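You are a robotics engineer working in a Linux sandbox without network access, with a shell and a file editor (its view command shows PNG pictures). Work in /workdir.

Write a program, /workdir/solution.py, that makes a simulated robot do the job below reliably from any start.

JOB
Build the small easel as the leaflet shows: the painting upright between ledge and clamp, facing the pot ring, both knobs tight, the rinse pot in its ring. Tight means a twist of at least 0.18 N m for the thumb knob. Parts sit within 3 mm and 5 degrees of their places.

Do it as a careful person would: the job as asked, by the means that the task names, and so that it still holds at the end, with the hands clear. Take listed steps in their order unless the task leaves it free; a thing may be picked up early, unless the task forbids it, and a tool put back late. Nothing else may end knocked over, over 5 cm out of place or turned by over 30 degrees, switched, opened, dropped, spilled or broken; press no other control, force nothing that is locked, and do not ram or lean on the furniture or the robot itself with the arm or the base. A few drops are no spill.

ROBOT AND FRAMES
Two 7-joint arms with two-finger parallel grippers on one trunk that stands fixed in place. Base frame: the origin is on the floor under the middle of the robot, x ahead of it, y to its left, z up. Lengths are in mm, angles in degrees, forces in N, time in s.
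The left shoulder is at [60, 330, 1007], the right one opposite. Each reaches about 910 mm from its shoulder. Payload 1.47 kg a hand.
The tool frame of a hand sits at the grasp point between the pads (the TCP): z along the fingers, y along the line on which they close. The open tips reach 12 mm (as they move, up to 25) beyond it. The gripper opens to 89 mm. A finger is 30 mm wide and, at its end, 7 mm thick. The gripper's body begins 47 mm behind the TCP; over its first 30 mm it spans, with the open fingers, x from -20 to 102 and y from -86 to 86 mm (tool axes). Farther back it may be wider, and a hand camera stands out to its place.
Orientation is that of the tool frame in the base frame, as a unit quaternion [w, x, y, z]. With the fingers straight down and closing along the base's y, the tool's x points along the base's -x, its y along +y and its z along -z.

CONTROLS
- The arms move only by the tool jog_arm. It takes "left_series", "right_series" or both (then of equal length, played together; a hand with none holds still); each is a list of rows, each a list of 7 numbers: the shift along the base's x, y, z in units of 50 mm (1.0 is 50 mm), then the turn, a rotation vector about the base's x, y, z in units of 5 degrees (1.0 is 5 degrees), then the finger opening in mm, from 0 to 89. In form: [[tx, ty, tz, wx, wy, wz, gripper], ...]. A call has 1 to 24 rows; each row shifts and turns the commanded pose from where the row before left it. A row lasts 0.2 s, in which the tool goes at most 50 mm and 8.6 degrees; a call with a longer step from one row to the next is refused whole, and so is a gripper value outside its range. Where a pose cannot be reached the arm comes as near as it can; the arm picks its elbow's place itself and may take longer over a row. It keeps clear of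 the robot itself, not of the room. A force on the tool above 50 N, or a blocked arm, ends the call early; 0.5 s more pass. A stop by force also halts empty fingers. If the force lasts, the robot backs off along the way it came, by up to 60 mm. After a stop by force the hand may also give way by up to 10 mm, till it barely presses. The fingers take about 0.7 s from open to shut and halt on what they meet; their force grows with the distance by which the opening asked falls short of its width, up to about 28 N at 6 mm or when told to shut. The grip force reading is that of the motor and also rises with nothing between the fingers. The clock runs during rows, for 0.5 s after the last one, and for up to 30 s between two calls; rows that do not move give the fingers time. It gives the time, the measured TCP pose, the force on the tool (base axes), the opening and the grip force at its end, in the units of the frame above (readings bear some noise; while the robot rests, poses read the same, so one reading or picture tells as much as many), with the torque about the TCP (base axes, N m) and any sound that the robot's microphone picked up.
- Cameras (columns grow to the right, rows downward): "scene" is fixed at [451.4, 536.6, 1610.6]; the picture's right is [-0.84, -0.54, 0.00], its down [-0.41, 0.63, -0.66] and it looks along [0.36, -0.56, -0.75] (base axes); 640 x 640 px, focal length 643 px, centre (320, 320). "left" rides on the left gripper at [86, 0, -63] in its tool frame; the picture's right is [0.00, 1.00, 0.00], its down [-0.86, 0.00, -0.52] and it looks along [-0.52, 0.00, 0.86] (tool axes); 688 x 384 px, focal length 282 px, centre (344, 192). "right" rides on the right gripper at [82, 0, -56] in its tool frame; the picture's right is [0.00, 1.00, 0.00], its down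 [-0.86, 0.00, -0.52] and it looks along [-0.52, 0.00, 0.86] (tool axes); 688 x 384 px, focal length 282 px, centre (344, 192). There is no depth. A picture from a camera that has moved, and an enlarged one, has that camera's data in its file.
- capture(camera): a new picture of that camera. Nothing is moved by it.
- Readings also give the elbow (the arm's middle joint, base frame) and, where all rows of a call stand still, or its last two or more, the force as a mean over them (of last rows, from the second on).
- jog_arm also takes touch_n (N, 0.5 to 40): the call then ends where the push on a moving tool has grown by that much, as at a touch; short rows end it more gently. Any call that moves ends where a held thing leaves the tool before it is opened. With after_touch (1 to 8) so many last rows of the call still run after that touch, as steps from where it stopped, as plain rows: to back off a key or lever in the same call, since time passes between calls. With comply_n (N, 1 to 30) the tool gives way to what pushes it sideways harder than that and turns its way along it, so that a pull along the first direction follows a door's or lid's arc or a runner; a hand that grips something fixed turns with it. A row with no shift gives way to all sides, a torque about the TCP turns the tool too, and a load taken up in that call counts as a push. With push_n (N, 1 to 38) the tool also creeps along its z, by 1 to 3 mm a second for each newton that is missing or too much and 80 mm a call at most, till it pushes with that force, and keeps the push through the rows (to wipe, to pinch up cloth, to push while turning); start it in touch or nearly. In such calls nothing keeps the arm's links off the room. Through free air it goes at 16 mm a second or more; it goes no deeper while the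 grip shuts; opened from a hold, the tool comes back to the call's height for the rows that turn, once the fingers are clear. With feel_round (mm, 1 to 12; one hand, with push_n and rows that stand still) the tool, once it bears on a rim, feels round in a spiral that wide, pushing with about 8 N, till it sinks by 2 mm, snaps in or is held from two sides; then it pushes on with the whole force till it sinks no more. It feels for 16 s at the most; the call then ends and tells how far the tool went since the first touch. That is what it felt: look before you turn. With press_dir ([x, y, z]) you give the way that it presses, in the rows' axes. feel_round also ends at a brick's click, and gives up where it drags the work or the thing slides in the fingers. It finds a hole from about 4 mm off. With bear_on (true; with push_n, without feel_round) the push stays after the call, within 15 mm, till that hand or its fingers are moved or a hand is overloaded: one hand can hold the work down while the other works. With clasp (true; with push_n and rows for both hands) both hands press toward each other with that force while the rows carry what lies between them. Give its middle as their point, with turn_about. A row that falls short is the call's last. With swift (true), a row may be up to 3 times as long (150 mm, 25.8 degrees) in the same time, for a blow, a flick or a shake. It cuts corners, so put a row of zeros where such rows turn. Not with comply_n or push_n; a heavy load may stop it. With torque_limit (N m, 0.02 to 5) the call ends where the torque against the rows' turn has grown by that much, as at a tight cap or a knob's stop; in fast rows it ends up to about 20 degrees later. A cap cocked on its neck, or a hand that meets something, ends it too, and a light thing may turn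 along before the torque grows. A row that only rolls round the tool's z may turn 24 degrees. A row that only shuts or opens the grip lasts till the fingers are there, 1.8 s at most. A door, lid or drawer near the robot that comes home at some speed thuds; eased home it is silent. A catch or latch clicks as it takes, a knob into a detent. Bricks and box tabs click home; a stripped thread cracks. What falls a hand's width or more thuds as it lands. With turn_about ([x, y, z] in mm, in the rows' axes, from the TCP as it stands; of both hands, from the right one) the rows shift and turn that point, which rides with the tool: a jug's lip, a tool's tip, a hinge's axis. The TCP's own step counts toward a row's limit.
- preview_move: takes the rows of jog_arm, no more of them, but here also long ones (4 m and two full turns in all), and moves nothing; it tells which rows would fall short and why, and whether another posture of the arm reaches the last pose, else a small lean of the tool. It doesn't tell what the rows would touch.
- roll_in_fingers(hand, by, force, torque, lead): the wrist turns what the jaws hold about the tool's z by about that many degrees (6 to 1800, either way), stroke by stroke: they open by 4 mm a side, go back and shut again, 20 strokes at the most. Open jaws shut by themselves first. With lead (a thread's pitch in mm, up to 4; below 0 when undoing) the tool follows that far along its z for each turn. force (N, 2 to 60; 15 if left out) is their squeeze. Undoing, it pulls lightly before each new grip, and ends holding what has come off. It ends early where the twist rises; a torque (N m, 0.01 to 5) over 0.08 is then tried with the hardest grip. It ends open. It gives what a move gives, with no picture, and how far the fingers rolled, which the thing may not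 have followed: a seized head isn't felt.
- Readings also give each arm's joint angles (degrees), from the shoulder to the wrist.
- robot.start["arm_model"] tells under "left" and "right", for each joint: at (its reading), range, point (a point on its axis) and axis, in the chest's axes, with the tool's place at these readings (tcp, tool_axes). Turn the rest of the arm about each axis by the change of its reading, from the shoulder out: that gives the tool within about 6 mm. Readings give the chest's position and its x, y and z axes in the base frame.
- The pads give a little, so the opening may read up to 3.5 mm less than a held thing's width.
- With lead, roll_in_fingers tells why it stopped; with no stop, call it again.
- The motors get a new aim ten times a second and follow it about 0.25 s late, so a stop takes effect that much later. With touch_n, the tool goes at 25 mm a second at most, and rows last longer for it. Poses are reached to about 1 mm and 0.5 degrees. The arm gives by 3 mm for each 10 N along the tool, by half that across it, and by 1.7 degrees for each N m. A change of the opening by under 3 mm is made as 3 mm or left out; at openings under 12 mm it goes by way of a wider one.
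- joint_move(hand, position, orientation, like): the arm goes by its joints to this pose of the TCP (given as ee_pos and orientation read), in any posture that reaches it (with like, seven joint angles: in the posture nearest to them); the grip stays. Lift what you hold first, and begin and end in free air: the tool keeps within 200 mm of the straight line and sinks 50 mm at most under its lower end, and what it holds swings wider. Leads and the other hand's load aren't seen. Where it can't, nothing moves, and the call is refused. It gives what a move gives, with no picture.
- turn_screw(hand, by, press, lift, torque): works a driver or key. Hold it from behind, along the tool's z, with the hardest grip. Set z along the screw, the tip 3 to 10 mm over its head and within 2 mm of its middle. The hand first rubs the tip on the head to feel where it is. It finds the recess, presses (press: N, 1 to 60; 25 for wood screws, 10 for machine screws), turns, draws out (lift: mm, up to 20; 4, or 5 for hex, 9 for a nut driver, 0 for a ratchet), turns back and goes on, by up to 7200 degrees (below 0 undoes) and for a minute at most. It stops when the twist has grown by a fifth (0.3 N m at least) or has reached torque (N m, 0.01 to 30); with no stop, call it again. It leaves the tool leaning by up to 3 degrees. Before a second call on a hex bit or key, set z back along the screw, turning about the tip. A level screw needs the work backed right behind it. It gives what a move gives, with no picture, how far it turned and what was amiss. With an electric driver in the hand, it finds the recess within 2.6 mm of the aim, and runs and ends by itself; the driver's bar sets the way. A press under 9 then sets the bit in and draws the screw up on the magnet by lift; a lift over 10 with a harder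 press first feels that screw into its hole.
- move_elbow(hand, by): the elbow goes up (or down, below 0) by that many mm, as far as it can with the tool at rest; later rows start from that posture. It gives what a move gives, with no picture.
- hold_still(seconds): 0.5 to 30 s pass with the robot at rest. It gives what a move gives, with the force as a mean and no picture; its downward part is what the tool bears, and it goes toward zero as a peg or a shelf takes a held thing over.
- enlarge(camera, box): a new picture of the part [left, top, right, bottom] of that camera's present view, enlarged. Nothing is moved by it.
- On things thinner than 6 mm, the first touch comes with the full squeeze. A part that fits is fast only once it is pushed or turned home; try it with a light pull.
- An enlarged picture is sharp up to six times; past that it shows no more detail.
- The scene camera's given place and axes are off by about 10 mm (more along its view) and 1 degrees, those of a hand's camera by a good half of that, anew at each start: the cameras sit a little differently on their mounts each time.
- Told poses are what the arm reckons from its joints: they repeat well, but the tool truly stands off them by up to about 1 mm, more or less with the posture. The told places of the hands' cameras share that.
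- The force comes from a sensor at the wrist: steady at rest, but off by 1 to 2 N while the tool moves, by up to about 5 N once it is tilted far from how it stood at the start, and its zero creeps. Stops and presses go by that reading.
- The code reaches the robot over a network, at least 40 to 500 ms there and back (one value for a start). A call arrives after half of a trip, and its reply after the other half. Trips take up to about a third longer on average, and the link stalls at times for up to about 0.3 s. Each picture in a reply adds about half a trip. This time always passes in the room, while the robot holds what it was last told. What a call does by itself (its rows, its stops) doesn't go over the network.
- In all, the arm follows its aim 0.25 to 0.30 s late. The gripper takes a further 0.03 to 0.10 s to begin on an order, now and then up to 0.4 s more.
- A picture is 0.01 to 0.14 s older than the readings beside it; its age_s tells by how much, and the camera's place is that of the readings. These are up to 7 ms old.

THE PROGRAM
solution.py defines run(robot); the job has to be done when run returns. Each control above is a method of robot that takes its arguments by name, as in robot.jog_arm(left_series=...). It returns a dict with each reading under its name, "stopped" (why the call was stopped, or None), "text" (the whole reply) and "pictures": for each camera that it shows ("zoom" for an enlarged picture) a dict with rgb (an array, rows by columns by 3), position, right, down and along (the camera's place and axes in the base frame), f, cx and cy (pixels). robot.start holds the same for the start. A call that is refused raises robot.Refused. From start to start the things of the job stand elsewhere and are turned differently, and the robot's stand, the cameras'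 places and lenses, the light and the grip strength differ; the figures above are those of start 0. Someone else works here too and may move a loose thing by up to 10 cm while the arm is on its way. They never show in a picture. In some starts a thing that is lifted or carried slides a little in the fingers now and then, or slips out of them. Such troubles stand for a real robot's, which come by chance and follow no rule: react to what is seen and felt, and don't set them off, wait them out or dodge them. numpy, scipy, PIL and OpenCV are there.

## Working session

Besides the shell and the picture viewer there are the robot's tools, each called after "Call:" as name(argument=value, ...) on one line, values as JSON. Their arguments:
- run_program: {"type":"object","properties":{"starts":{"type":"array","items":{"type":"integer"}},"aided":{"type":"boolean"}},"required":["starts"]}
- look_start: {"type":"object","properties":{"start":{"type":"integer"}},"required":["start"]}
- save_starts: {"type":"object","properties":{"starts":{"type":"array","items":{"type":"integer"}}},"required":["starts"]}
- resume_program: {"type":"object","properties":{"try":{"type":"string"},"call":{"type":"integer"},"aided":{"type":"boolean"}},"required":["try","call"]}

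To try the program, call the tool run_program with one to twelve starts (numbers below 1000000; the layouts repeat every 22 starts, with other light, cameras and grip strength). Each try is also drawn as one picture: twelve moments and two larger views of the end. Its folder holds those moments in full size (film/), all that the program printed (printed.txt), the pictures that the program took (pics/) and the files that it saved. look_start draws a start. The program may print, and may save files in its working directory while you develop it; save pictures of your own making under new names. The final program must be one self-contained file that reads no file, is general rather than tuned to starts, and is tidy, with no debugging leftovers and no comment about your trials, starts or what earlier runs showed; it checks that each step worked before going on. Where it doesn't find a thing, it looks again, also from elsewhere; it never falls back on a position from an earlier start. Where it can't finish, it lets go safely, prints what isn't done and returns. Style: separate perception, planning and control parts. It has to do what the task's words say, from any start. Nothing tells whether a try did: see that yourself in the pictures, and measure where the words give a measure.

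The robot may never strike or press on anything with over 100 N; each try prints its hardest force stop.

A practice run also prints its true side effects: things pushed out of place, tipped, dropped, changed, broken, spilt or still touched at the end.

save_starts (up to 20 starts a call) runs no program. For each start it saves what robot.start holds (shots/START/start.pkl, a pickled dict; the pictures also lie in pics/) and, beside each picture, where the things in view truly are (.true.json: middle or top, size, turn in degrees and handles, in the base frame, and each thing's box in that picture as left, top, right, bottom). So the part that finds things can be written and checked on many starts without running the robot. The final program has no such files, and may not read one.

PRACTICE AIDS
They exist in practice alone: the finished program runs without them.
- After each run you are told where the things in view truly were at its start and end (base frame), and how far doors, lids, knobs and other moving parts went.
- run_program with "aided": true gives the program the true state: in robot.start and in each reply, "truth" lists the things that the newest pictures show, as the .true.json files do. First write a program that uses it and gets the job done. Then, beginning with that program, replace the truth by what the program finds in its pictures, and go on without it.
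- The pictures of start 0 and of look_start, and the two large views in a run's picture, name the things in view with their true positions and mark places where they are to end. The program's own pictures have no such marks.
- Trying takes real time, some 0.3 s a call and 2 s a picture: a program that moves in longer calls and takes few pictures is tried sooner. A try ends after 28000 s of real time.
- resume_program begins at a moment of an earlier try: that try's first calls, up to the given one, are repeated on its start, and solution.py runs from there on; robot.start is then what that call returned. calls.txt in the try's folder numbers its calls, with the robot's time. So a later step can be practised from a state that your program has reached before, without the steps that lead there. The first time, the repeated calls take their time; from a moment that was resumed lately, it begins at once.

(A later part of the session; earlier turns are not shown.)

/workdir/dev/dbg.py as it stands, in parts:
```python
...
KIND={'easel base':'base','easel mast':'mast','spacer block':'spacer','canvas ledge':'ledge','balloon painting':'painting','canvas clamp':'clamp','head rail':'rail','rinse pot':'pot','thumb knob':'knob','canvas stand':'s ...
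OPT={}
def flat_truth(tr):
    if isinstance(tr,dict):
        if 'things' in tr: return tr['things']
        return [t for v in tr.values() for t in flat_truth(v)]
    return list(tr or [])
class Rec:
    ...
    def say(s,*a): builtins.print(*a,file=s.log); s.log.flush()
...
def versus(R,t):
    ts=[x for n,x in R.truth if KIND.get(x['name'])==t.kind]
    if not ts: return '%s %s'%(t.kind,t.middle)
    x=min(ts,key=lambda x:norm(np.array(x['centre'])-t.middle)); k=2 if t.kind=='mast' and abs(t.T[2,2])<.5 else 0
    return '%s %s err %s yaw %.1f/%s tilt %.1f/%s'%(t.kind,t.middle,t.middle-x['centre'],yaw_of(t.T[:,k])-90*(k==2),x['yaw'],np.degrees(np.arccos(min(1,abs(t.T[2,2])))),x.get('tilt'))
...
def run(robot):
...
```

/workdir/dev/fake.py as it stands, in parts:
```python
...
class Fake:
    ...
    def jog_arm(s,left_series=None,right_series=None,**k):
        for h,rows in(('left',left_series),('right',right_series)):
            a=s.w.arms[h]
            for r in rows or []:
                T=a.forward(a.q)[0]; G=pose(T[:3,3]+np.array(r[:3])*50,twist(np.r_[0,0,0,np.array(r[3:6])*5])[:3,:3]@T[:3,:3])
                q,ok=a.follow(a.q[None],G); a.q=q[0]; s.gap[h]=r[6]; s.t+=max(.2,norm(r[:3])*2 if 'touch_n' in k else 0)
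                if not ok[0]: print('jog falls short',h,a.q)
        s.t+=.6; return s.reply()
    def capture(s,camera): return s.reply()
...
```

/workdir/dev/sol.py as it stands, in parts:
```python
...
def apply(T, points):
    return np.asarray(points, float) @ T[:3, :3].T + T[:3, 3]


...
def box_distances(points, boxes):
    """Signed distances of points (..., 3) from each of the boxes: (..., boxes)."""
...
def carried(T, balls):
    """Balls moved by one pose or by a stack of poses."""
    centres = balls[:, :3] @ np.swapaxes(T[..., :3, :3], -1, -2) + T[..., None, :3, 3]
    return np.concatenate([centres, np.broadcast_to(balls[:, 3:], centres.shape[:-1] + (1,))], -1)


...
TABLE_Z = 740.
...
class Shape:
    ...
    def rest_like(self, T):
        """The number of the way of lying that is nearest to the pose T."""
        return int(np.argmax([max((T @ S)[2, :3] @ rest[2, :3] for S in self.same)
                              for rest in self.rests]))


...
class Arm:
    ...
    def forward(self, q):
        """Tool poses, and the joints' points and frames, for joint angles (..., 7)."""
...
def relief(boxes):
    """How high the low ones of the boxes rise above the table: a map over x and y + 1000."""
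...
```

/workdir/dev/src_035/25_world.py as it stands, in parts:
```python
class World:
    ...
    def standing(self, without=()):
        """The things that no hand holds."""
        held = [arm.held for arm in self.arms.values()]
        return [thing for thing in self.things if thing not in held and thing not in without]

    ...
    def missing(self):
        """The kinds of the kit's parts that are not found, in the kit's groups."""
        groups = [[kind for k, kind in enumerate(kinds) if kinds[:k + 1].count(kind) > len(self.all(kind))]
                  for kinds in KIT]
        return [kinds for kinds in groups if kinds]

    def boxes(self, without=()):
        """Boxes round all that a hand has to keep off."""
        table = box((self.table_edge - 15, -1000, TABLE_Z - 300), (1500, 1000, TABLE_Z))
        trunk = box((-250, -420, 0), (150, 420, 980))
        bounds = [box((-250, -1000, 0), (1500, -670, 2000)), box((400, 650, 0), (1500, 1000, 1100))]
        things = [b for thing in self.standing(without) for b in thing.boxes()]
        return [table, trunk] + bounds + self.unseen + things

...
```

View /tmp/a.png

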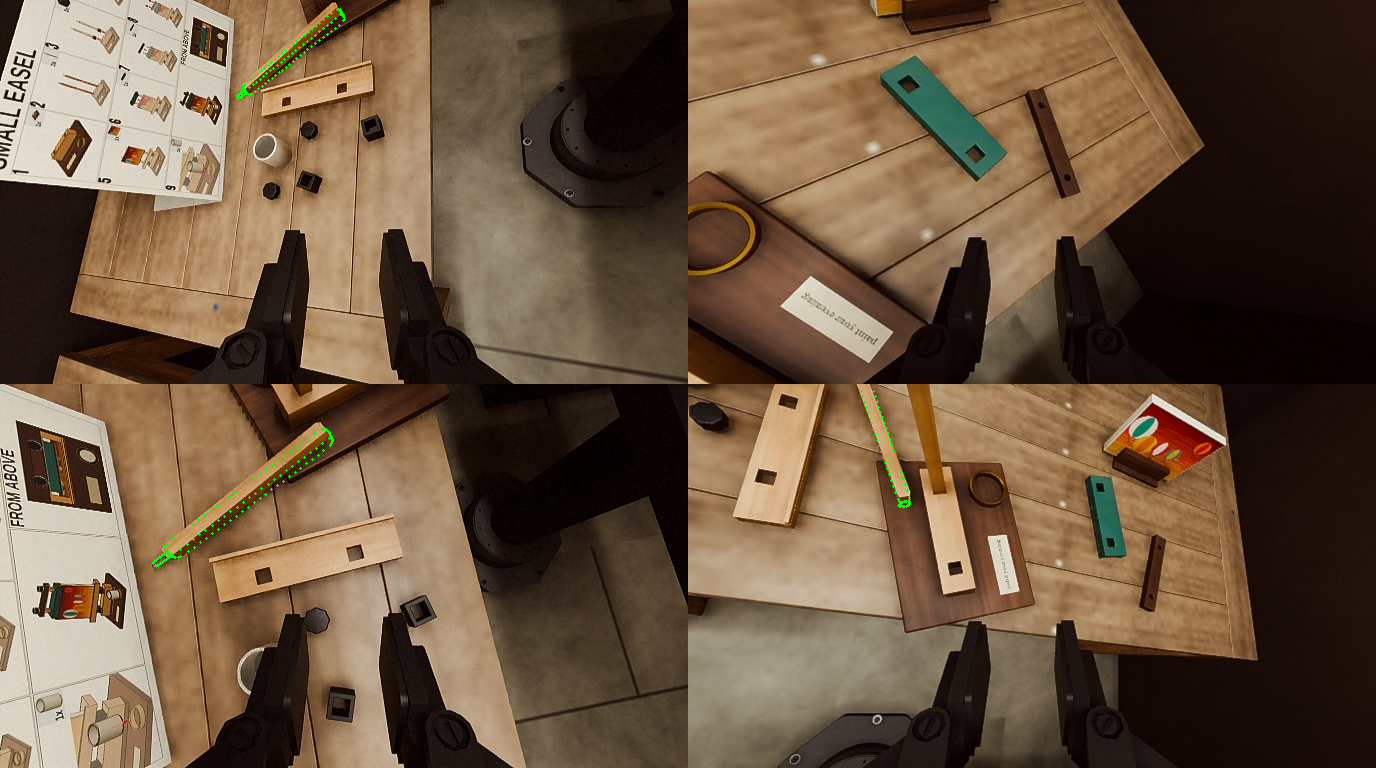

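```bash
cd /workdir/dev; cat > o_drop2.py <<'EOF'
# practice only: lets go of long parts over low clutter, to try the recovery of propped parts
def main(j):
    R,c,W=j.control.robot,j.control,j.world
    rng=np.random.default_rng(int(abs(sum(R.start['right_ee_pos'])*10)))
    todo=['mast','mast','ledge','clamp','rail']; left=[3]; R.say('#> drops',todo)
    swing=c.swing
    def drop_swing(arm,q):
        if arm.held and arm.held.kind in todo and left[0]:
            H=relief([b for t in W.standing() for b in t.boxes()]); opts=[]
            tall=[b for t in W.standing() if t.kind in('leaflet','painting') or (t.mounted and t.kind!='base') for b in t.boxes()]
            for u in np.linspace(.02,.7,18):
                mid=arm.q+(q-arm.q)*u; T=arm.forward(mid)[0]@arm.in_hand; B=carried(T,arm.held.shape.balls)
                f=(H[B[:,0].astype(int),B[:,1].astype(int)+1000]>0).mean()
                fall=np.vstack([np.c_[B[:,:2],np.full(len(B),z)] for z in(800,850)])
                if B[:,0].min()>W.table_edge+30 and .12<f<.6 and B[:,2].max()<TABLE_Z+260 and box_distances(fall,tall).min()>20: opts.append((B[:,2].max(),u,f,mid,T))
            if opts:
                _,u,f,mid,T=min(opts,key=lambda o:o[0]); todo.remove(arm.held.kind); left[0]-=1
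                swing(arm,mid); R.say('#> DROP',arm.held.kind,apply(T,arm.held.shape.middle),'u %.2f f %.2f'%(u,f))
                for g in(min(89,arm.held_gap+20),0): R.jog_arm(**{arm.name+'_series':[[0]*6+[g]]})
        return swing(arm,q)
    c.swing=drop_swing
    fm=j.eyes.find_missing
    def find_missing(near=None):
        m=W.missing(); old=list(W.things); fm(near)
        if m:
            for t in W.things:
                if t not in old: R.say('#> found',versus(R,t),'rest',t.shape.rest_like(t.T),'propped',t.propped)
            r=R.capture(camera='scene'); R.say('#> truth',*['%s %s tilt %s;'%(t['name'],t['centre'],t.get('tilt')) for t in flat_truth(r['truth']) if any(KIND.get(t['name']) in k for k in m)])
    j.eyes.find_missing=find_missing
    j.run()
OPT['main']=main
EOF
./build.sh dbg.py o_drop2.py; cat src/25_world.py src/50_control.py; cat /tmp/r1.txt | tail -4; cat /tmp/r2.txt | tail -4; pkill -f t49.py
```

```text
2879 ../solution.py
class World:
    """What the program believes about the arms, the table and the things on it."""

    def __init__(self, arms):
        self.arms = arms
        self.things = []
        self.table_edge = 480.
        self.unseen = [box((470, -700, TABLE_Z), (1500, 600, TABLE_Z + 150)),
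                       box((790, -700, TABLE_Z), (1500, 600, TABLE_Z + 300))]
        self.lens_errors = {camera: np.eye(4) for camera in HANDS + ("scene",)}
        self.table_colours = {}

    def all(self, kind):
        return [thing for thing in self.things if thing.kind == kind]

    def one(self, kind):
        return self.all(kind)[0]

    def seated(self, kind, number):
        return next((thing for thing in self.all(kind) if thing.place == number), None)

    def standing(self, without=()):
        """The things that no hand holds."""
        held = [arm.held for arm in self.arms.values()]
        return [thing for thing in self.things if thing not in held and thing not in without]

    def going_with(self, thing):
        """A thing and those that move along when it is pushed."""
        if thing.kind == "base":
            return [other for other in self.things if other.mounted or other is thing]
        stands = self.all("stand") if thing.kind == "painting" else []
        return [thing] + [stand for stand in stands if norm(stand.middle - thing.middle) < 80]

    def carry(self, thing, T):
        """Gives a thing a new pose; the base takes along what is mounted on it."""
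        change = T @ inv(thing.T)
        for other in self.going_with(thing) if thing.kind == "base" else []:
            other.T = change @ other.T
        thing.T = T

    def missing(self):
        """The kinds of the kit's parts that are not found, in the kit's groups."""
        groups = [[kind for k, kind in enumerate(kinds) if kinds[:k + 1].count(kind) > len(self.all(kind))]
                  for kinds in KIT]
        return [kinds for kinds in groups if kinds]

    def boxes(self, without=()):
        """Boxes round all that a hand has to keep off."""
        table = box((self.table_edge - 15, -1000, TABLE_Z - 300), (1500, 1000, TABLE_Z))
        trunk = box((-250, -420, 0), (150, 420, 980))
        bounds = [box((-250, -1000, 0), (1500, -670, 2000)), box((400, 650, 0), (1500, 1000, 1100))]
        things = [b for thing in self.standing(without) for b in thing.boxes()]
        return [table, trunk] + bounds + self.unseen + things

    def solids(self, without=()):
        """Boxes that can hide a thing from a camera."""
        return [(thing.T @ B, half) for thing in self.things if thing not in without
                for B, half in thing.shape.solids]

    def robot_screens(self, camera):
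        """Boxes and balls for the parts of the robot that can block a camera's view."""
        boxes, balls = [], []
        for arm in self.arms.values():
            boxes += [(arm.T @ B, half + 1) for B, half in finger_boxes(arm.gap)]
            body = arm.hand_balls(arm.gap)
            body = body[(body[:, 2] < -50) & ((body[:, 0] < 30) | (arm.name != camera))]
            balls += [carried(arm.T, body), arm.link_balls(arm.q) + [0, 0, 0, 12]]
        return boxes, np.vstack(balls)




# ======================================================================================
# Control
# ======================================================================================
REST = np.array([-10, -20, 0, 125, 0, 50, 0.])      # a posture above and short of the table
PARKED = np.array([-30, -10, 0, 140, 60, 70, 0.])   # one low at the side, facing the work


class Refusal(Trouble):
    """The robot would not take an order."""


def tool_pose(reply, hand):
    w, x, y, z = reply[hand + "_orientation"]
    return pose(reply[hand + "_ee_pos"], Rotation.from_quat([x, y, z, w]).as_matrix())


class Control:
    """Sends orders to the robot and keeps the world's arms up to date."""

    def __init__(self, robot):
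        self.robot, start = robot, robot.start
        self.world = World({
            hand: Arm(hand, start["arm_model"][hand], start["chest position"],
                      inv(tool_pose(start, hand)) @ camera_pose(start["pictures"][hand]))
            for hand in HANDS})
        self.planner = Planner(self.world)
        self.asked_gap = dict.fromkeys(HANDS, FULL_GAP)
        self.note(start)

    def note(self, reply):
        for hand, arm in self.world.arms.items():
            if hand + "_ee_pos" in reply:
                arm.stand_at(np.array(reply[hand + "_joint angles"]), tool_pose(reply, hand))
                arm.gap = float(np.clip(reply[hand + "_finger_gap"], 0, FULL_GAP))
                arm.force = np.array(reply[hand + "_wrist_force"])
                if arm.held:
                    self.world.carry(arm.held, arm.T @ arm.in_hand)

    def call(self, name, **arguments):
        try:
            reply = getattr(self.robot, name)(**arguments)
        except self.robot.Refused as refusal:
            raise Refusal(f"{name} refused: {refusal}") from None
        self.note(reply)
        for arm in self.world.arms.values():
            if arm.lost_hold():
                raise Trouble(f"the {arm.held.kind} slipped out of the {arm.name} hand")
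        return reply

    def go(self, arm, goal, room=None):
        """Moves an arm through free air to a posture; the other arm makes way where it must.

        `room` is balls that cover what the arm needs there.
        """
        other = self.world.arms[OTHER[arm.name]]
        if room is None:
            room = np.vstack([arm.link_balls(goal), carried(arm.forward(goal)[0], arm.load_balls())])
        if gap_between(other.balls(), room) < 25:
            self.travel(other, REST)
        if not (self.travel(arm, goal) or self.travel(other, REST) and self.travel(arm, goal)):
            raise Trouble(f"no free way for the {arm.name} arm")

    def travel(self, arm, goal):
        """Follows a free way to a posture; tells whether there was one."""
        for _ in range(4):
            way = [] if np.abs(goal - arm.q).max() < 1 else self.planner.way(arm, goal)
            if way is None:
                break
            if all(self.swing(arm, q) for q in way):
                return True
            if max(apart(arm.T, arm.forward(goal)[0])) < 3 and np.abs(goal - arm.q).max() < 30:
                return True     # the robot chose a posture of its own, close to the one asked
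            if self.planner.barred(arm, goal):
                break
        return False

    def swing(self, arm, q):
        """Moves straight in the joints, by halves if it is refused; tells whether the arm got there."""
        readings = q - arm.joint_errors
        T = arm.forward(readings)[0]
        x, y, z, w = Rotation.from_matrix(T[:3, :3]).as_quat()
        try:
            reply = self.call("joint_move", hand=arm.name, position=T[:3, 3].tolist(),
                              orientation=[w, x, y, z], like=readings.tolist())
        except Refusal:
            if np.abs(q - arm.q).max() > 30:
                return self.swing(arm, (arm.q + q) / 2) and self.swing(arm, q)
            self.planner.bar(arm, q)
            return False
        if reply["stopped"]:
            raise Trouble(f"the {arm.name} arm was stopped: {reply['stopped']}")
        return np.abs(arm.q - q).max() < 15

    def rows(self, arm, rows, **options):
        """Plays rows of (shift, turn, opening); tells why they were cut short, if they were."""
        for k in range(0, len(rows), 24):
            series = (np.array(rows[k:k + 24]) / [50, 50, 50, 5, 5, 5, 1]).tolist()
            reply = self.call("jog_arm", **{arm.name + "_series": series}, **options)
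            if reply["stopped"]:
                return reply["stopped"]
        return None

    def glide(self, arm, *poses, pace=20., gap=None, **options):
        """Moves the tool along straight lines through the poses, `pace` mm to a row."""
        if gap is not None:
            self.asked_gap[arm.name] = float(np.clip(gap, 0, FULL_GAP))
        rows = []
        for A, B in zip((arm.T,) + poses, poses):
            step = step_between(A, B)
            n = int(max(norm(step[:3]) / pace, norm(step[3:]) / min(pace / 2, 7))) + 1
            rows += [np.r_[step / n, self.asked_gap[arm.name]]] * n
        return self.rows(arm, rows, **options)

    def grip(self, arm, gap):
        self.asked_gap[arm.name] = float(np.clip(gap, 0, FULL_GAP))
        self.rows(arm, [np.r_[np.zeros(6), self.asked_gap[arm.name]]])

    def close_on(self, arm, thing, grasp):
        """Shuts the fingers on a part; they centre and square it. Tells whether they hold it."""
        off = step_between(np.eye(4), inv(thing.T @ grasp.T) @ arm.T) * [1, 0, 1, 0, 1, 0]
        self.grip(arm, 0)
        if not -(9 if thing.kind == "painting" else 3.5) < arm.gap - grasp.width < 3:
            return False
        arm.held, arm.held_gap, arm.in_hand = thing, arm.gap, inv(grasp.T @ twist(off))
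        self.world.carry(thing, arm.T @ arm.in_hand)
        thing.place = None
        return True

    def release(self, arm, gap):
        arm.held = None
        self.grip(arm, gap)
034_start92 cpu 78 mem 388 missing [] leaflet 1 scene [-0.3  3.9 -3.9  0.2  1.1 -0.1] was [-0.2  3.8 -3.9  0.2  1.1 -0.1] sup 0.86
    bas 0.0/0 lea 0.0/0 cla 0.0/0 led 0.0/0 pai 0.0/0 sta 0.0/0 rai 0.0/0 mas 0.0/0 pot 0.0/0 mas 0.0/0 spa 0.0/0 kno 0.0/0 spa 0.1/0 kno 0.1/10
034_start93 cpu 82 mem 389 missing [] leaflet 1 scene [-2.6  7.7 -7.2  0.5  1.1  0.9] was [-2.6  7.6 -7.2  0.5  1.1  0.9] sup 0.95
    bas 0.0/0 lea 0.0/0 cla 0.0/0 led 0.0/0 pai 0.0/0 sta 0.0/0 rai 0.0/0 mas 0.0/0 pot 0.0/0 mas 0.0/0 spa 0.0/0 kno 0.0/0 spa 0.0/0 kno 0.1/1
035_start84 cpu 77 mem 400 missing [] leaflet 1 scene [-1.5 -6.4 10.3 -0.7 -1.  -1. ] was [-1.5 -6.5 10.3 -0.7 -1.  -1. ] sup 0.94
    bas 0.0/0 lea 0.0/0 cla 0.0/0 led 0.0/0 pai 0.0/0 sta 0.0/0 mas 0.0/0 rai 0.0/0 pot 0.0/0 mas 0.0/0 spa 0.0/0 kno 0.0/0 kno 0.1/0 spa 0.0/0
035_start85 cpu 79 mem 400 missing [] leaflet 1 scene [  2.7  -0.4 -18.8  -0.2  -0.2  -0.5] was [  2.7  -0.4 -18.7  -0.2  -0.2  -0.5] sup 0.93
    bas 0.0/0 lea 0.0/0 cla 0.0/0 led 0.0/0 pai 0.0/0 sta 0.0/0 rai 0.0/0 mas 0.0/0 pot 0.0/0 mas 0.0/0 spa 0.0/0 kno 0.1/8 spa 0.0/0 kno 0.1/11
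```

```bash
cd /workdir/dev; cat src/40_planning.py
```

```text
# ======================================================================================
# Planning: grasps, postures and free ways
# ======================================================================================
Grasp = namedtuple("Grasp", "T width cost")             # T: the tool in the part's frame
Route = namedtuple("Route", "poses postures out cost")  # in to a seat, then out by the shift `out`
Move = namedtuple("Move", "arm thing grasp seat pick place cost hook", defaults=[None])
OPEN_TO_PICK, OPEN_TO_LEAVE = 22., 14.      # the fingers open this much beyond a part's width
LIFT = 55.
AWKWARD = 9.                # a move that costs more is better made in two stages
LEVEL = ("base", "pot")     # these are carried level
WORKING_PLACE = shift(600, -75, TABLE_Z) @ turn(Z, 23)      # about here both arms reach the mast tops


class Seat:
    """A pose that a part has or is to get, and the way into it as shifts from that pose."""

    def __init__(self, T, way=(Z * LIFT,), on_table=True, straight=False, guided=0.):
        self.T, self.way, self.on_table = T, list(way), on_table
        self.straight = straight    # the tool has to point along the part's axis
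        self.guided = guided        # from this height down, the part runs on a mast or in a socket
        self.up = unit(way[-1])

    def turned(self, S):
        return Seat(self.T @ S, self.way, self.on_table, self.straight, self.guided)

    def shifts(self, spacing=45.):
        return spread(self.way + [np.zeros(3)], spacing)


def seat_for(world, kind, number):
    """The seat of a part on the easel as it now stands; there are two each for some kinds."""
    base = world.one("base").T
    if kind == "pot":
        return Seat(base @ RING, [Z * 40, Z * 20], False)
    if kind == "mast":
        T = (base @ MAST_FRAME @ shift(MAST_X * (1, -1)[number], 0, -17) @ turn(X, -MAST_PLAY)
             @ shift(z=-16.7))
        return Seat(T, [T[:3, 2] * 62, T[:3, 2] * 41], False, guided=15)
    masts = {mast.place: mast.T for mast in world.all("mast") if mast.mounted}
    feet, marks = (np.array([apply(masts[k], Z * z) for k in (0, 1)])
                   for z in (0, max(HEIGHTS[kind], MAST_WOOD)))
    if kind in ("spacer", "knob"):
        feet, marks = feet[[number]], marks[[number]]
    up = unit(marks.mean(0) - feet.mean(0))
    T = frame(feet.mean(0) + up * HEIGHTS[kind], base[:3, 1], up)
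    if kind == "painting":
        return Seat(T @ shift(y=-18), [up * 35 - T[:3, 1] * 25, up * 15], False)
    clear = MAST_TIP + 6 - HEIGHTS[kind]
    return Seat(T, [up * (clear + 16), up * clear], False, kind == "knob",
                MAST_WOOD - 13 - HEIGHTS[kind])


def entry_of(thing, seat):
    """The point to look at when a part is about to go into its seat."""
    middle = apply(seat.T, thing.shape.middle) + seat.way[-1]
    return middle - seat.up * dict(mast=130, painting=50).get(thing.kind, 15)


def cheapest(moves):
    return min(filter(None, moves), key=lambda move: move.cost, default=None)


def first_of(moves):
    return next(filter(None, moves), None)


def spread(points, spacing):
    """Points along a broken line, its corners included."""
    return np.array([points[0]] + [a + (b - a) * t for a, b in zip(points, points[1:]) for t in
                                   np.linspace(0, 1, int(norm(b - a) / spacing) + 2)[1:]])


def padded(balls):
    """Balls with a margin that grows with their size: the fingers are known best."""
    return balls + np.clip(balls[..., 3:] * .3, 1.5, 12) * [0, 0, 0, 1]


def strain(q):
    """How awkward postures are."""
    beyond = np.maximum(0, np.maximum(EASY_LOW - q, q - EASY_HIGH))
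    across = np.maximum(0, q[..., 0] - 55) * (q[..., 1] > -10)     # the elbow is before the chest
    folded = np.maximum(0, 15 - q[..., 5])                          # the wrist is bent backward
    return (((beyond / 13) ** 2).sum(-1) + (across / 20) ** 2 + (folded / 25) ** 2
            + (q[..., 2] / 90) ** 2 + (q[..., 4] / 200) ** 2)


def stretch_cost(arm, T):
    """A quick guess at the strain of tool poses, from the wrist's distance alone."""
    axis = T[..., :3, 2]
    v = arm.shoulder - T[..., :3, 3] + (LINKS[5, 2] + LINKS[6, 2]) * axis
    far = np.hypot((v * axis).sum(-1), norm(np.cross(v, axis), axis=-1) + LINKS[5, 0])
    cost = (np.maximum(far - 600, 0) / 25) ** 2 + (np.maximum(330 - far, 0) / 40) ** 2
    return np.where(far < 646, cost, np.inf)


def grasps_of(shape, arm, grips=None):
    """The ways to hold a part, rated by how much of the pads bears and how far from its middle."""
    grasps = []
    for axis, width, points in grips or shape.grips:
        tip = finger_tip(width)
        around = frame((0, 0, 0), Z if abs(axis[2]) < .9 else X, axis)
        aims = [around[:3, :3] @ heading(angle) for angle in np.arange(0, 360, 7.5)]
        T = np.array([frame((0, 0, 0), side * axis, aim) for aim in aims for side in (-1, 1)])
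        T = np.concatenate([moved(T, point - (tip - depth) * T[:, :3, 2])
                            for point in points for depth in (-11, -8, -4, 0, 4, 8, 13)])
        pads = np.array([(x, 0, tip - z, 0) for x in np.arange(-14, 15, 2)
                         for z in np.arange(1, 32, 2)], float)
        spots = carried(T, pads)[..., :3]
        bears = box_distances(spots, shape.boxes).min(-1) < 0
        count = np.maximum(bears.sum(1), 1)
        lever = norm((spots * bears[..., None]).sum(1) / count[:, None] - shape.middle, axis=1)
        aside = (pads[:, 0] * bears).sum(1) / count
        cost = (1 + (lever / 70) ** 2) * 100 / count + (aside / 8) ** 2
        if shape.round:     # the pads have to bear across the part's axis
            inner = (np.abs(pads[:, 0]) < 11) & (pads[:, 2] < tip - 4)
            count *= (bears & inner & (norm(spots[..., :2], axis=-1) < 1.5)).any(1)
        body = arm.hand_balls(width)
        free = clearance(carried(T, padded(body[body[:, 2] < tip - 45])), shape.boxes) > 0
        grasps += [Grasp(T[k], width, cost[k]) for k in np.flatnonzero(free & (count >= 28))]
    return grasps


class Planner:
    """Works out where the arms can go in the world as it is believed to be."""

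    def __init__(self, world):
        self.world = world
        self.known_grasps = {}
        self.refused = {hand: [] for hand in HANDS}     # postures, each with the other arm's
        self.missed = []                                # tool poses at which a grip failed
        self.chance = np.random.default_rng(0)

    def grasps(self, thing):
        if thing.kind not in self.known_grasps:
            self.known_grasps[thing.kind] = grasps_of(thing.shape, self.world.arms["left"])
        return self.known_grasps[thing.kind]

    def bar(self, arm, q):
        self.refused[arm.name].append(np.r_[q, self.world.arms[OTHER[arm.name]].q])

    def barred(self, arm, q):
        """Which of the postures q (..., 7) the robot has refused with the other arm as it is."""
        refused = np.reshape(self.refused[arm.name], (-1, 14))
        still = np.abs(refused[:, 7:] - self.world.arms[OTHER[arm.name]].q).max(1) < 12
        return (np.abs(q[..., None, :] - refused[still, :7]).max(-1) < 12).any(-1)

    def ways_out(self, seat, T):
        """Shifts by which open hands at the poses T might leave a seat."""
        up = np.broadcast_to(seat.up, T[..., :3, 2].shape)
        if seat.on_table:
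            return [up * LIFT]
        back = -T[..., :3, 2]
        aside = back - up * (back * up).sum(-1, keepdims=True)
        return [back * 60, unit(unit(aside) + .5 * up) * 65]

    def rate_hands(self, arm, thing, seat, grasps):
        """For each grasp, a guess at the cost of the hand at a seat, and its best way out."""
        others = self.world.boxes(without=[thing])
        everything = others + thing.boxes(seat.T)
        T = seat.T @ np.array([grasp.T for grasp in grasps])
        widths = np.array([grasp.width for grasp in grasps])
        shifts = seat.shifts(25.)
        cost = stretch_cost(arm, moved(T[:, None], shifts[[0, -1]])).max(1)
        misses = sum((norm(T[:, :3, 3] - M[:3, 3], axis=1) < 12) & (T[:, :3, 2] @ M[:3, 2] > .97)
                     for M in self.missed) * seat.on_table
        cost = np.where((T[:, 2, 2] > .3) | (misses > 1), np.inf, cost + 2 * misses)
        if seat.straight:   # turned so that the wrist has half a turn of screwing before it
            away = unit(seat.T[:3, 3] - arm.shoulder)
            cost[(T[:, :3, 2] @ seat.T[:3, 2] > -.999) | (T[:, :3, 1] @ away < .5)] = np.inf
        outs = np.zeros((len(T), 3))
        for width in set(widths):
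            shut = padded(arm.hand_balls(width))
            opened = padded(arm.hand_balls(width + (OPEN_TO_PICK if seat.on_table else OPEN_TO_LEAVE)))
            left = np.flatnonzero(np.isfinite(cost) & (widths == width))
            room = np.full(len(T), 99.)
            for balls, v, boxes in [(shut, shifts[-1], others), (opened, shifts[-1], everything)] + [
                    (shut, v, others) for v in shifts[:-1]]:
                if len(left):
                    room[left] = np.minimum(room[left], clearance(carried(moved(T[left], v), balls), boxes))
                    cost[left[room[left] < 0]] = np.inf
                    left = left[room[left] >= 0]
            best = np.full(len(left), -np.inf)
            for out in self.ways_out(seat, T[left]) if len(left) else []:
                gaps = [clearance(carried(moved(T[left], out * t), opened), everything)
                        for t in (.2, .45, .7, 1)]
                usable = (np.min(gaps, 0) >= 0) & np.isfinite(stretch_cost(arm, moved(T[left], out)))
                better = usable & (gaps[-1] > best)
                best[better], outs[left[better]] = gaps[-1][better], out[better]
            cost[left] += np.where(best > 4, .5 / (1 + room[left]), np.inf)
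        return cost, outs

    def chain(self, arm, poses, near=None):
        """The best postures along tool poses, and their cost; None where there are none."""
        def worth(q):
            return strain(q) + (0 if near is None else (np.abs(q - near).max(-1) / 160) ** 2)
        q = arm.inverse(poses[0])
        q = q[~self.barred(arm, q)]
        q = q[np.argsort(worth(q))[:60:5]]
        if not len(q):
            return None
        chains, fine = [], np.ones(len(q), bool)
        for T in poses:
            q, arrived = arm.follow(q, T)
            fine &= arrived & ((q > JOINT_LOW + 4) & (q < JOINT_HIGH - 4)).all(1) & (q[:, 3] > 27)
            if not fine.any():
                return None
            chains.append(q)
        chains = np.stack(chains, 1)[fine]
        room = clearance(padded(arm.link_balls(chains))[..., 3:, :], self.world.boxes()).min(1)
        cost = worth(chains[:, 0]) / 2 + strain(chains).max(1) / 2 + 8 / (4 + np.maximum(room, 0))
        cost[(room < 0) | (chains[:, 0, 3] > 150) | (chains[:, 0, 5] > 120)] = np.inf
        return (chains[cost.argmin()], cost.min()) if np.isfinite(cost.min()) else None

    def route(self, arm, seat, G, out, near=None):
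        """The postures for going into a seat, with the tool at G in the part's frame, and out."""
        poses = moved(seat.T @ G, np.vstack([seat.shifts(), out / 2, out]))
        found = self.chain(arm, poses, near)
        return found and Route(poses, found[0], out, found[1])

    def options(self, arm, thing, seat, grasps):
        """Every (cost, grasp, way out) that suits the hand at a seat, best first."""
        cost, outs = self.rate_hands(arm, thing, seat, grasps)
        return sorted(((cost[k] + grasps[k].cost, grasps[k], outs[k])
                       for k in np.flatnonzero(np.isfinite(cost))), key=lambda option: option[0])

    def direct_move(self, thing, seat, origin=None, grasps=None, turns=None, enough=8):
        """The best way to bring a part into a seat with one grasp, or None."""
        origin, pairs = origin or Seat(thing.T), []
        for arm in self.world.arms.values():
            picks = self.options(arm, thing, origin, grasps or self.grasps(thing))[:400]
            for S in (turns or thing.shape.same) if picks else []:
                goal = seat.turned(S)
                cost, outs = self.rate_hands(arm, thing, goal, [pick[1] for pick in picks])
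                pairs += [(picks[k][0] + cost[k], arm, picks[k][1], goal, picks[k][2], outs[k])
                          for k in np.flatnonzero(np.isfinite(cost))]
        moves, tried = [], []
        for guess, arm, grasp, goal, up, out in sorted(pairs, key=lambda pair: pair[0]):
            ends = np.r_[(origin.T @ grasp.T)[:3, :3].ravel(), (goal.T @ grasp.T)[:3, :3].ravel(),
                         grasp.T[:3, 3] / 150, arm.sense]
            if tried and norm(np.array(tried) - ends, axis=1).min() < .2:
                continue
            tried.append(ends)
            pick = self.route(arm, origin, grasp.T, up)
            place = pick and self.route(arm, goal, grasp.T, out, near=pick.postures[-1])
            if place:
                halfway = arm.forward((pick.postures[-1] + place.postures[0]) / 2)[0]
                swerve = apart(halfway, blend(pick.poses[-1], place.poses[0], .5))[1]
                cost = guess + pick.cost + place.cost + (swerve / (15 if thing.kind in LEVEL else 70)) ** 2
                moves.append(Move(arm, thing, grasp, goal, pick, place, cost))
            if len(moves) >= enough or len(tried) >= 60:
                break
        return cheapest(moves)

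    def adjusting(self, thing, seat):
        """The move that takes hold of a mounted part and sets it right in its seat, or None."""
        lifted = [seat.up * 3]
        return self.direct_move(thing, Seat(seat.T, lifted, False, seat.straight),
                                Seat(thing.T, lifted, False), turns=[np.eye(4)])

    def nudging(self, spot, way, slants):
        """An arm and its route for touching a spot with its shut fingers, or None.

        The tip moves along `way`, and the tool slants from that by one of the given angles.
        """
        side, boxes, options = frame((0, 0, 0), Z, way), self.world.boxes(), []
        T = np.array([side @ turn(heading(azimuth), slant) @ turn(Z, roll) for slant in slants
                      for azimuth in range(0, 360 if slant else 1, 30) for roll in range(0, 360, 15)])
        T = T[T[:, 2, 2] < 0]
        for arm in self.world.arms.values():
            balls = arm.hand_balls(0)
            tips = carried(T, balls[balls[:, 3] < 4])
            tips = tips[..., :3] + tips[..., 3:] * way
            ahead = tips @ way
            leading = (ahead > ahead.max(1, keepdims=True) - .1)[..., None]
            on = moved(T, spot - (tips * leading).sum(1) / leading.sum(1))
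            poses = moved(on[:, None], np.outer((-35, 0), way))
            room = clearance(carried(poses, padded(balls[balls[:, 3] > 4])), boxes).min(1)
            cost = stretch_cost(arm, poses).max(1) + 6 / np.maximum(room, 1e-3)
            for k in np.argsort(cost)[:30]:
                found = cost[k] < 20 and self.chain(arm, poses[k], near=arm.q)
                if found:
                    options.append((arm, Route(poses[k], found[0], -35 * way, cost[k] + found[1])))
        return min(options, key=lambda option: option[1].cost, default=None)

    def placing(self, arm, seat):
        """The move that brings what an arm holds into a seat, or None."""
        grasp = Grasp(inv(arm.in_hand), arm.gap, 0.)
        for cost, _, out in self.options(arm, arm.held, seat, [grasp]):
            place = self.route(arm, seat, grasp.T, out, near=arm.q)
            return place and Move(arm, arm.held, grasp, seat, None, place, cost + place.cost)
        return None

    def spare_places(self, thing, most=30):
        """Poses on free parts of the table, those in easy reach of both arms and off its edge first."""
        shape, boxes = thing.shape, self.world.boxes(without=[thing])[1:]
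        if thing.kind != "base":
            boxes += self.world.one("base").boxes(WORKING_PLACE)
        spots = grid((self.world.table_edge + 50, -520), (800, 340), 20)
        reach = np.max([norm(spots - arm.shoulder, axis=1) for arm in self.world.arms.values()], 0)
        rests = shape.rests[ANY_WAY if shape.rest_like(thing.T) and thing.kind != "painting" else USUAL_WAY]
        places = []
        for spot in spots[np.argsort(reach + 1.6 * np.maximum(0, self.world.table_edge + 110 - spots[:, 0]))]:
            T = (pose(spot) @ turn(Z, self.chance.uniform(0, 360))
                 @ rests[self.chance.integers(len(rests)) * (len(places) % 2)])
            balls = carried(T, shape.balls)
            if (balls[:, 0].min() > self.world.table_edge + 25 and clearance(balls, boxes) > 30
                    and all(sum(apart(T, other)) > 50 for other in places)):
                places.append(T)
                if len(places) == most:
                    break
        return places

    def relay(self, thing, seat, limit=np.inf):
        """A move to a place from which a part can be brought to its seat at a cost within the limit."""
        def uprightness(T):
            return max((T @ S)[2, :3] @ thing.shape.rests[0][2, :3] for S in thing.shape.same)
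        righting = None
        for T in self.spare_places(thing):
            first = self.direct_move(thing, Seat(T), enough=3)
            second = first and self.direct_move(thing, seat, Seat(T), enough=3)
            if second and max(first.cost, second.cost) < limit:
                return first
            if first and uprightness(T) > uprightness(thing.T) + .5:
                righting = righting or first
        return righting

    def clearing(self, thing):
        """A move that takes a close neighbour of a part to a free place, or None."""
        balls = carried(thing.T, thing.shape.balls)
        for other in self.world.standing(without=[thing]):
            if (not other.mounted and other.kind not in ("painting", "stand", "leaflet")
                    and clearance(balls, other.boxes()) < 25):
                move = first_of(self.direct_move(other, Seat(T), enough=3) for T in self.spare_places(other))
                if move:
                    return move
        return None

    def putting_down(self, arm):
        """A move that sets down what an arm holds on a free part of the table, or None."""
        places = self.spare_places(arm.held, 120)
        for drop, T, S in itertools.product((0, 5, 12), places, arm.held.shape.same):
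            move = self.placing(arm, Seat(moved(T @ S, Z * drop)))
            if move:
                return move._replace(seat=Seat(T @ S))
        return None

    def towing(self, base, target):
        """A move that drags the base, without turning it, a stretch toward a pose; or None."""
        boxes = self.world.boxes(without=self.world.going_with(base))[1:]
        way = (target - base.T)[:3, 3] * [1, 1, 0]
        way *= 65 / max(norm(way), 65)
        goals = [moved(base.T, way + np.cross(Z, way) * aside) for aside in (0, .15, -.15, .3, -.3)]
        goal = max(goals, key=lambda T: min(clearance(carried(T, base.shape.balls), boxes), 15))
        from_end, moves = Seat(base.T, [base.T[:3, :3] @ (-50, 0, 12)], False), []
        for grips, here in ((RING_GRIPS, Seat(base.T)), (BLOCK_END_GRIPS, from_end)):
            move = self.direct_move(base, here, here, grasps_of(base.shape, self.world.arms["left"], grips))
            there = here.turned(inv(base.T) @ goal)
            place = move and self.route(move.arm, there, move.grasp.T, move.place.out, move.pick.postures[-1])
            moves.append(place and move._replace(seat=there, place=place, cost=move.cost + place.cost))
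        return cheapest(moves)

    def hook(self, move, front, tilt):
        """The route on which the far finger tips the painting forward into a move's grasp."""
        arm, T, G = move.arm, move.thing.T, move.grasp.T
        others, best = self.world.boxes(without=[move.thing]), None
        dip = 130 - apply(G, [(x, 0, finger_tip(50)) for x in (-16, 16)])[:, 2].min()
        corner = shift(0, -front * 8.5, 130)
        for pitch, gap in itertools.product(tilt + np.arange(0, 36, 6), (44, 56, 68, 80)):
            start = (T @ corner @ turn(X, -front * pitch) @ inv(corner)
                     @ moved(G, (0, front * (gap / 2 - 11), dip - 17)))
            poses = [moved(start, Z * z) for z in (LIFT, 25, 10)]
            poses = np.array(poses + [blend(start, move.pick.poses[-3], t) for t in np.linspace(0, 1, 5)]
                             + list(move.pick.poses[-2:]))
            hand = carried(poses, arm.hand_balls(gap))
            if clearance(hand[:4], move.thing.boxes()).min() > 1.5 and clearance(hand, others).min() > 10:
                found = self.chain(arm, poses, near=move.pick.postures[0])
                if found and (not best or found[1] + pitch / 30 + gap / 60 < best[0].cost):
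                    best = Route(poses, found[0], move.pick.out, found[1] + pitch / 30 + gap / 60), gap
        return best

    def tilting_move(self, painting, seat):
        """The move for a painting that is out of reach till it is tipped forward with its stand."""
        to_robot = self.world.arms["right"].shoulder - painting.middle
        front = np.sign(to_robot @ painting.T[:3, 1])
        pivot, moves = shift(0, front * 35, -STAND_FOOT), []
        for tilt in range(6, 33, 4):
            T = painting.T @ pivot @ turn(X, -front * tilt) @ inv(pivot)
            move = self.direct_move(painting, seat, Seat(T, [T[:3, 2] * LIFT]), enough=4)
            hook = move and self.hook(move, front, tilt)
            if hook:
                cost = move.cost - move.pick.cost + hook[0].cost + tilt / 8
                moves.append(move._replace(pick=hook[0], hook=hook[1], cost=cost))
        return cheapest(moves)

    def next_move(self, things, seat):
        """The best move that brings one of the things into the seat, or else nearer to that."""
        def best(plan, *limit):
            return cheapest(plan(thing, seat, *limit) for thing in things)
        move = best(self.direct_move)
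        if things[0].kind == "painting":
            move = move or best(self.tilting_move)
        elif move and move.cost > AWKWARD:
            move = best(self.relay, AWKWARD - 3) or move
        move = move or best(self.relay) or first_of(map(self.clearing, things))
        if not move:
            raise Trouble(f"the {things[0].kind} cannot be reached")
        return move
```

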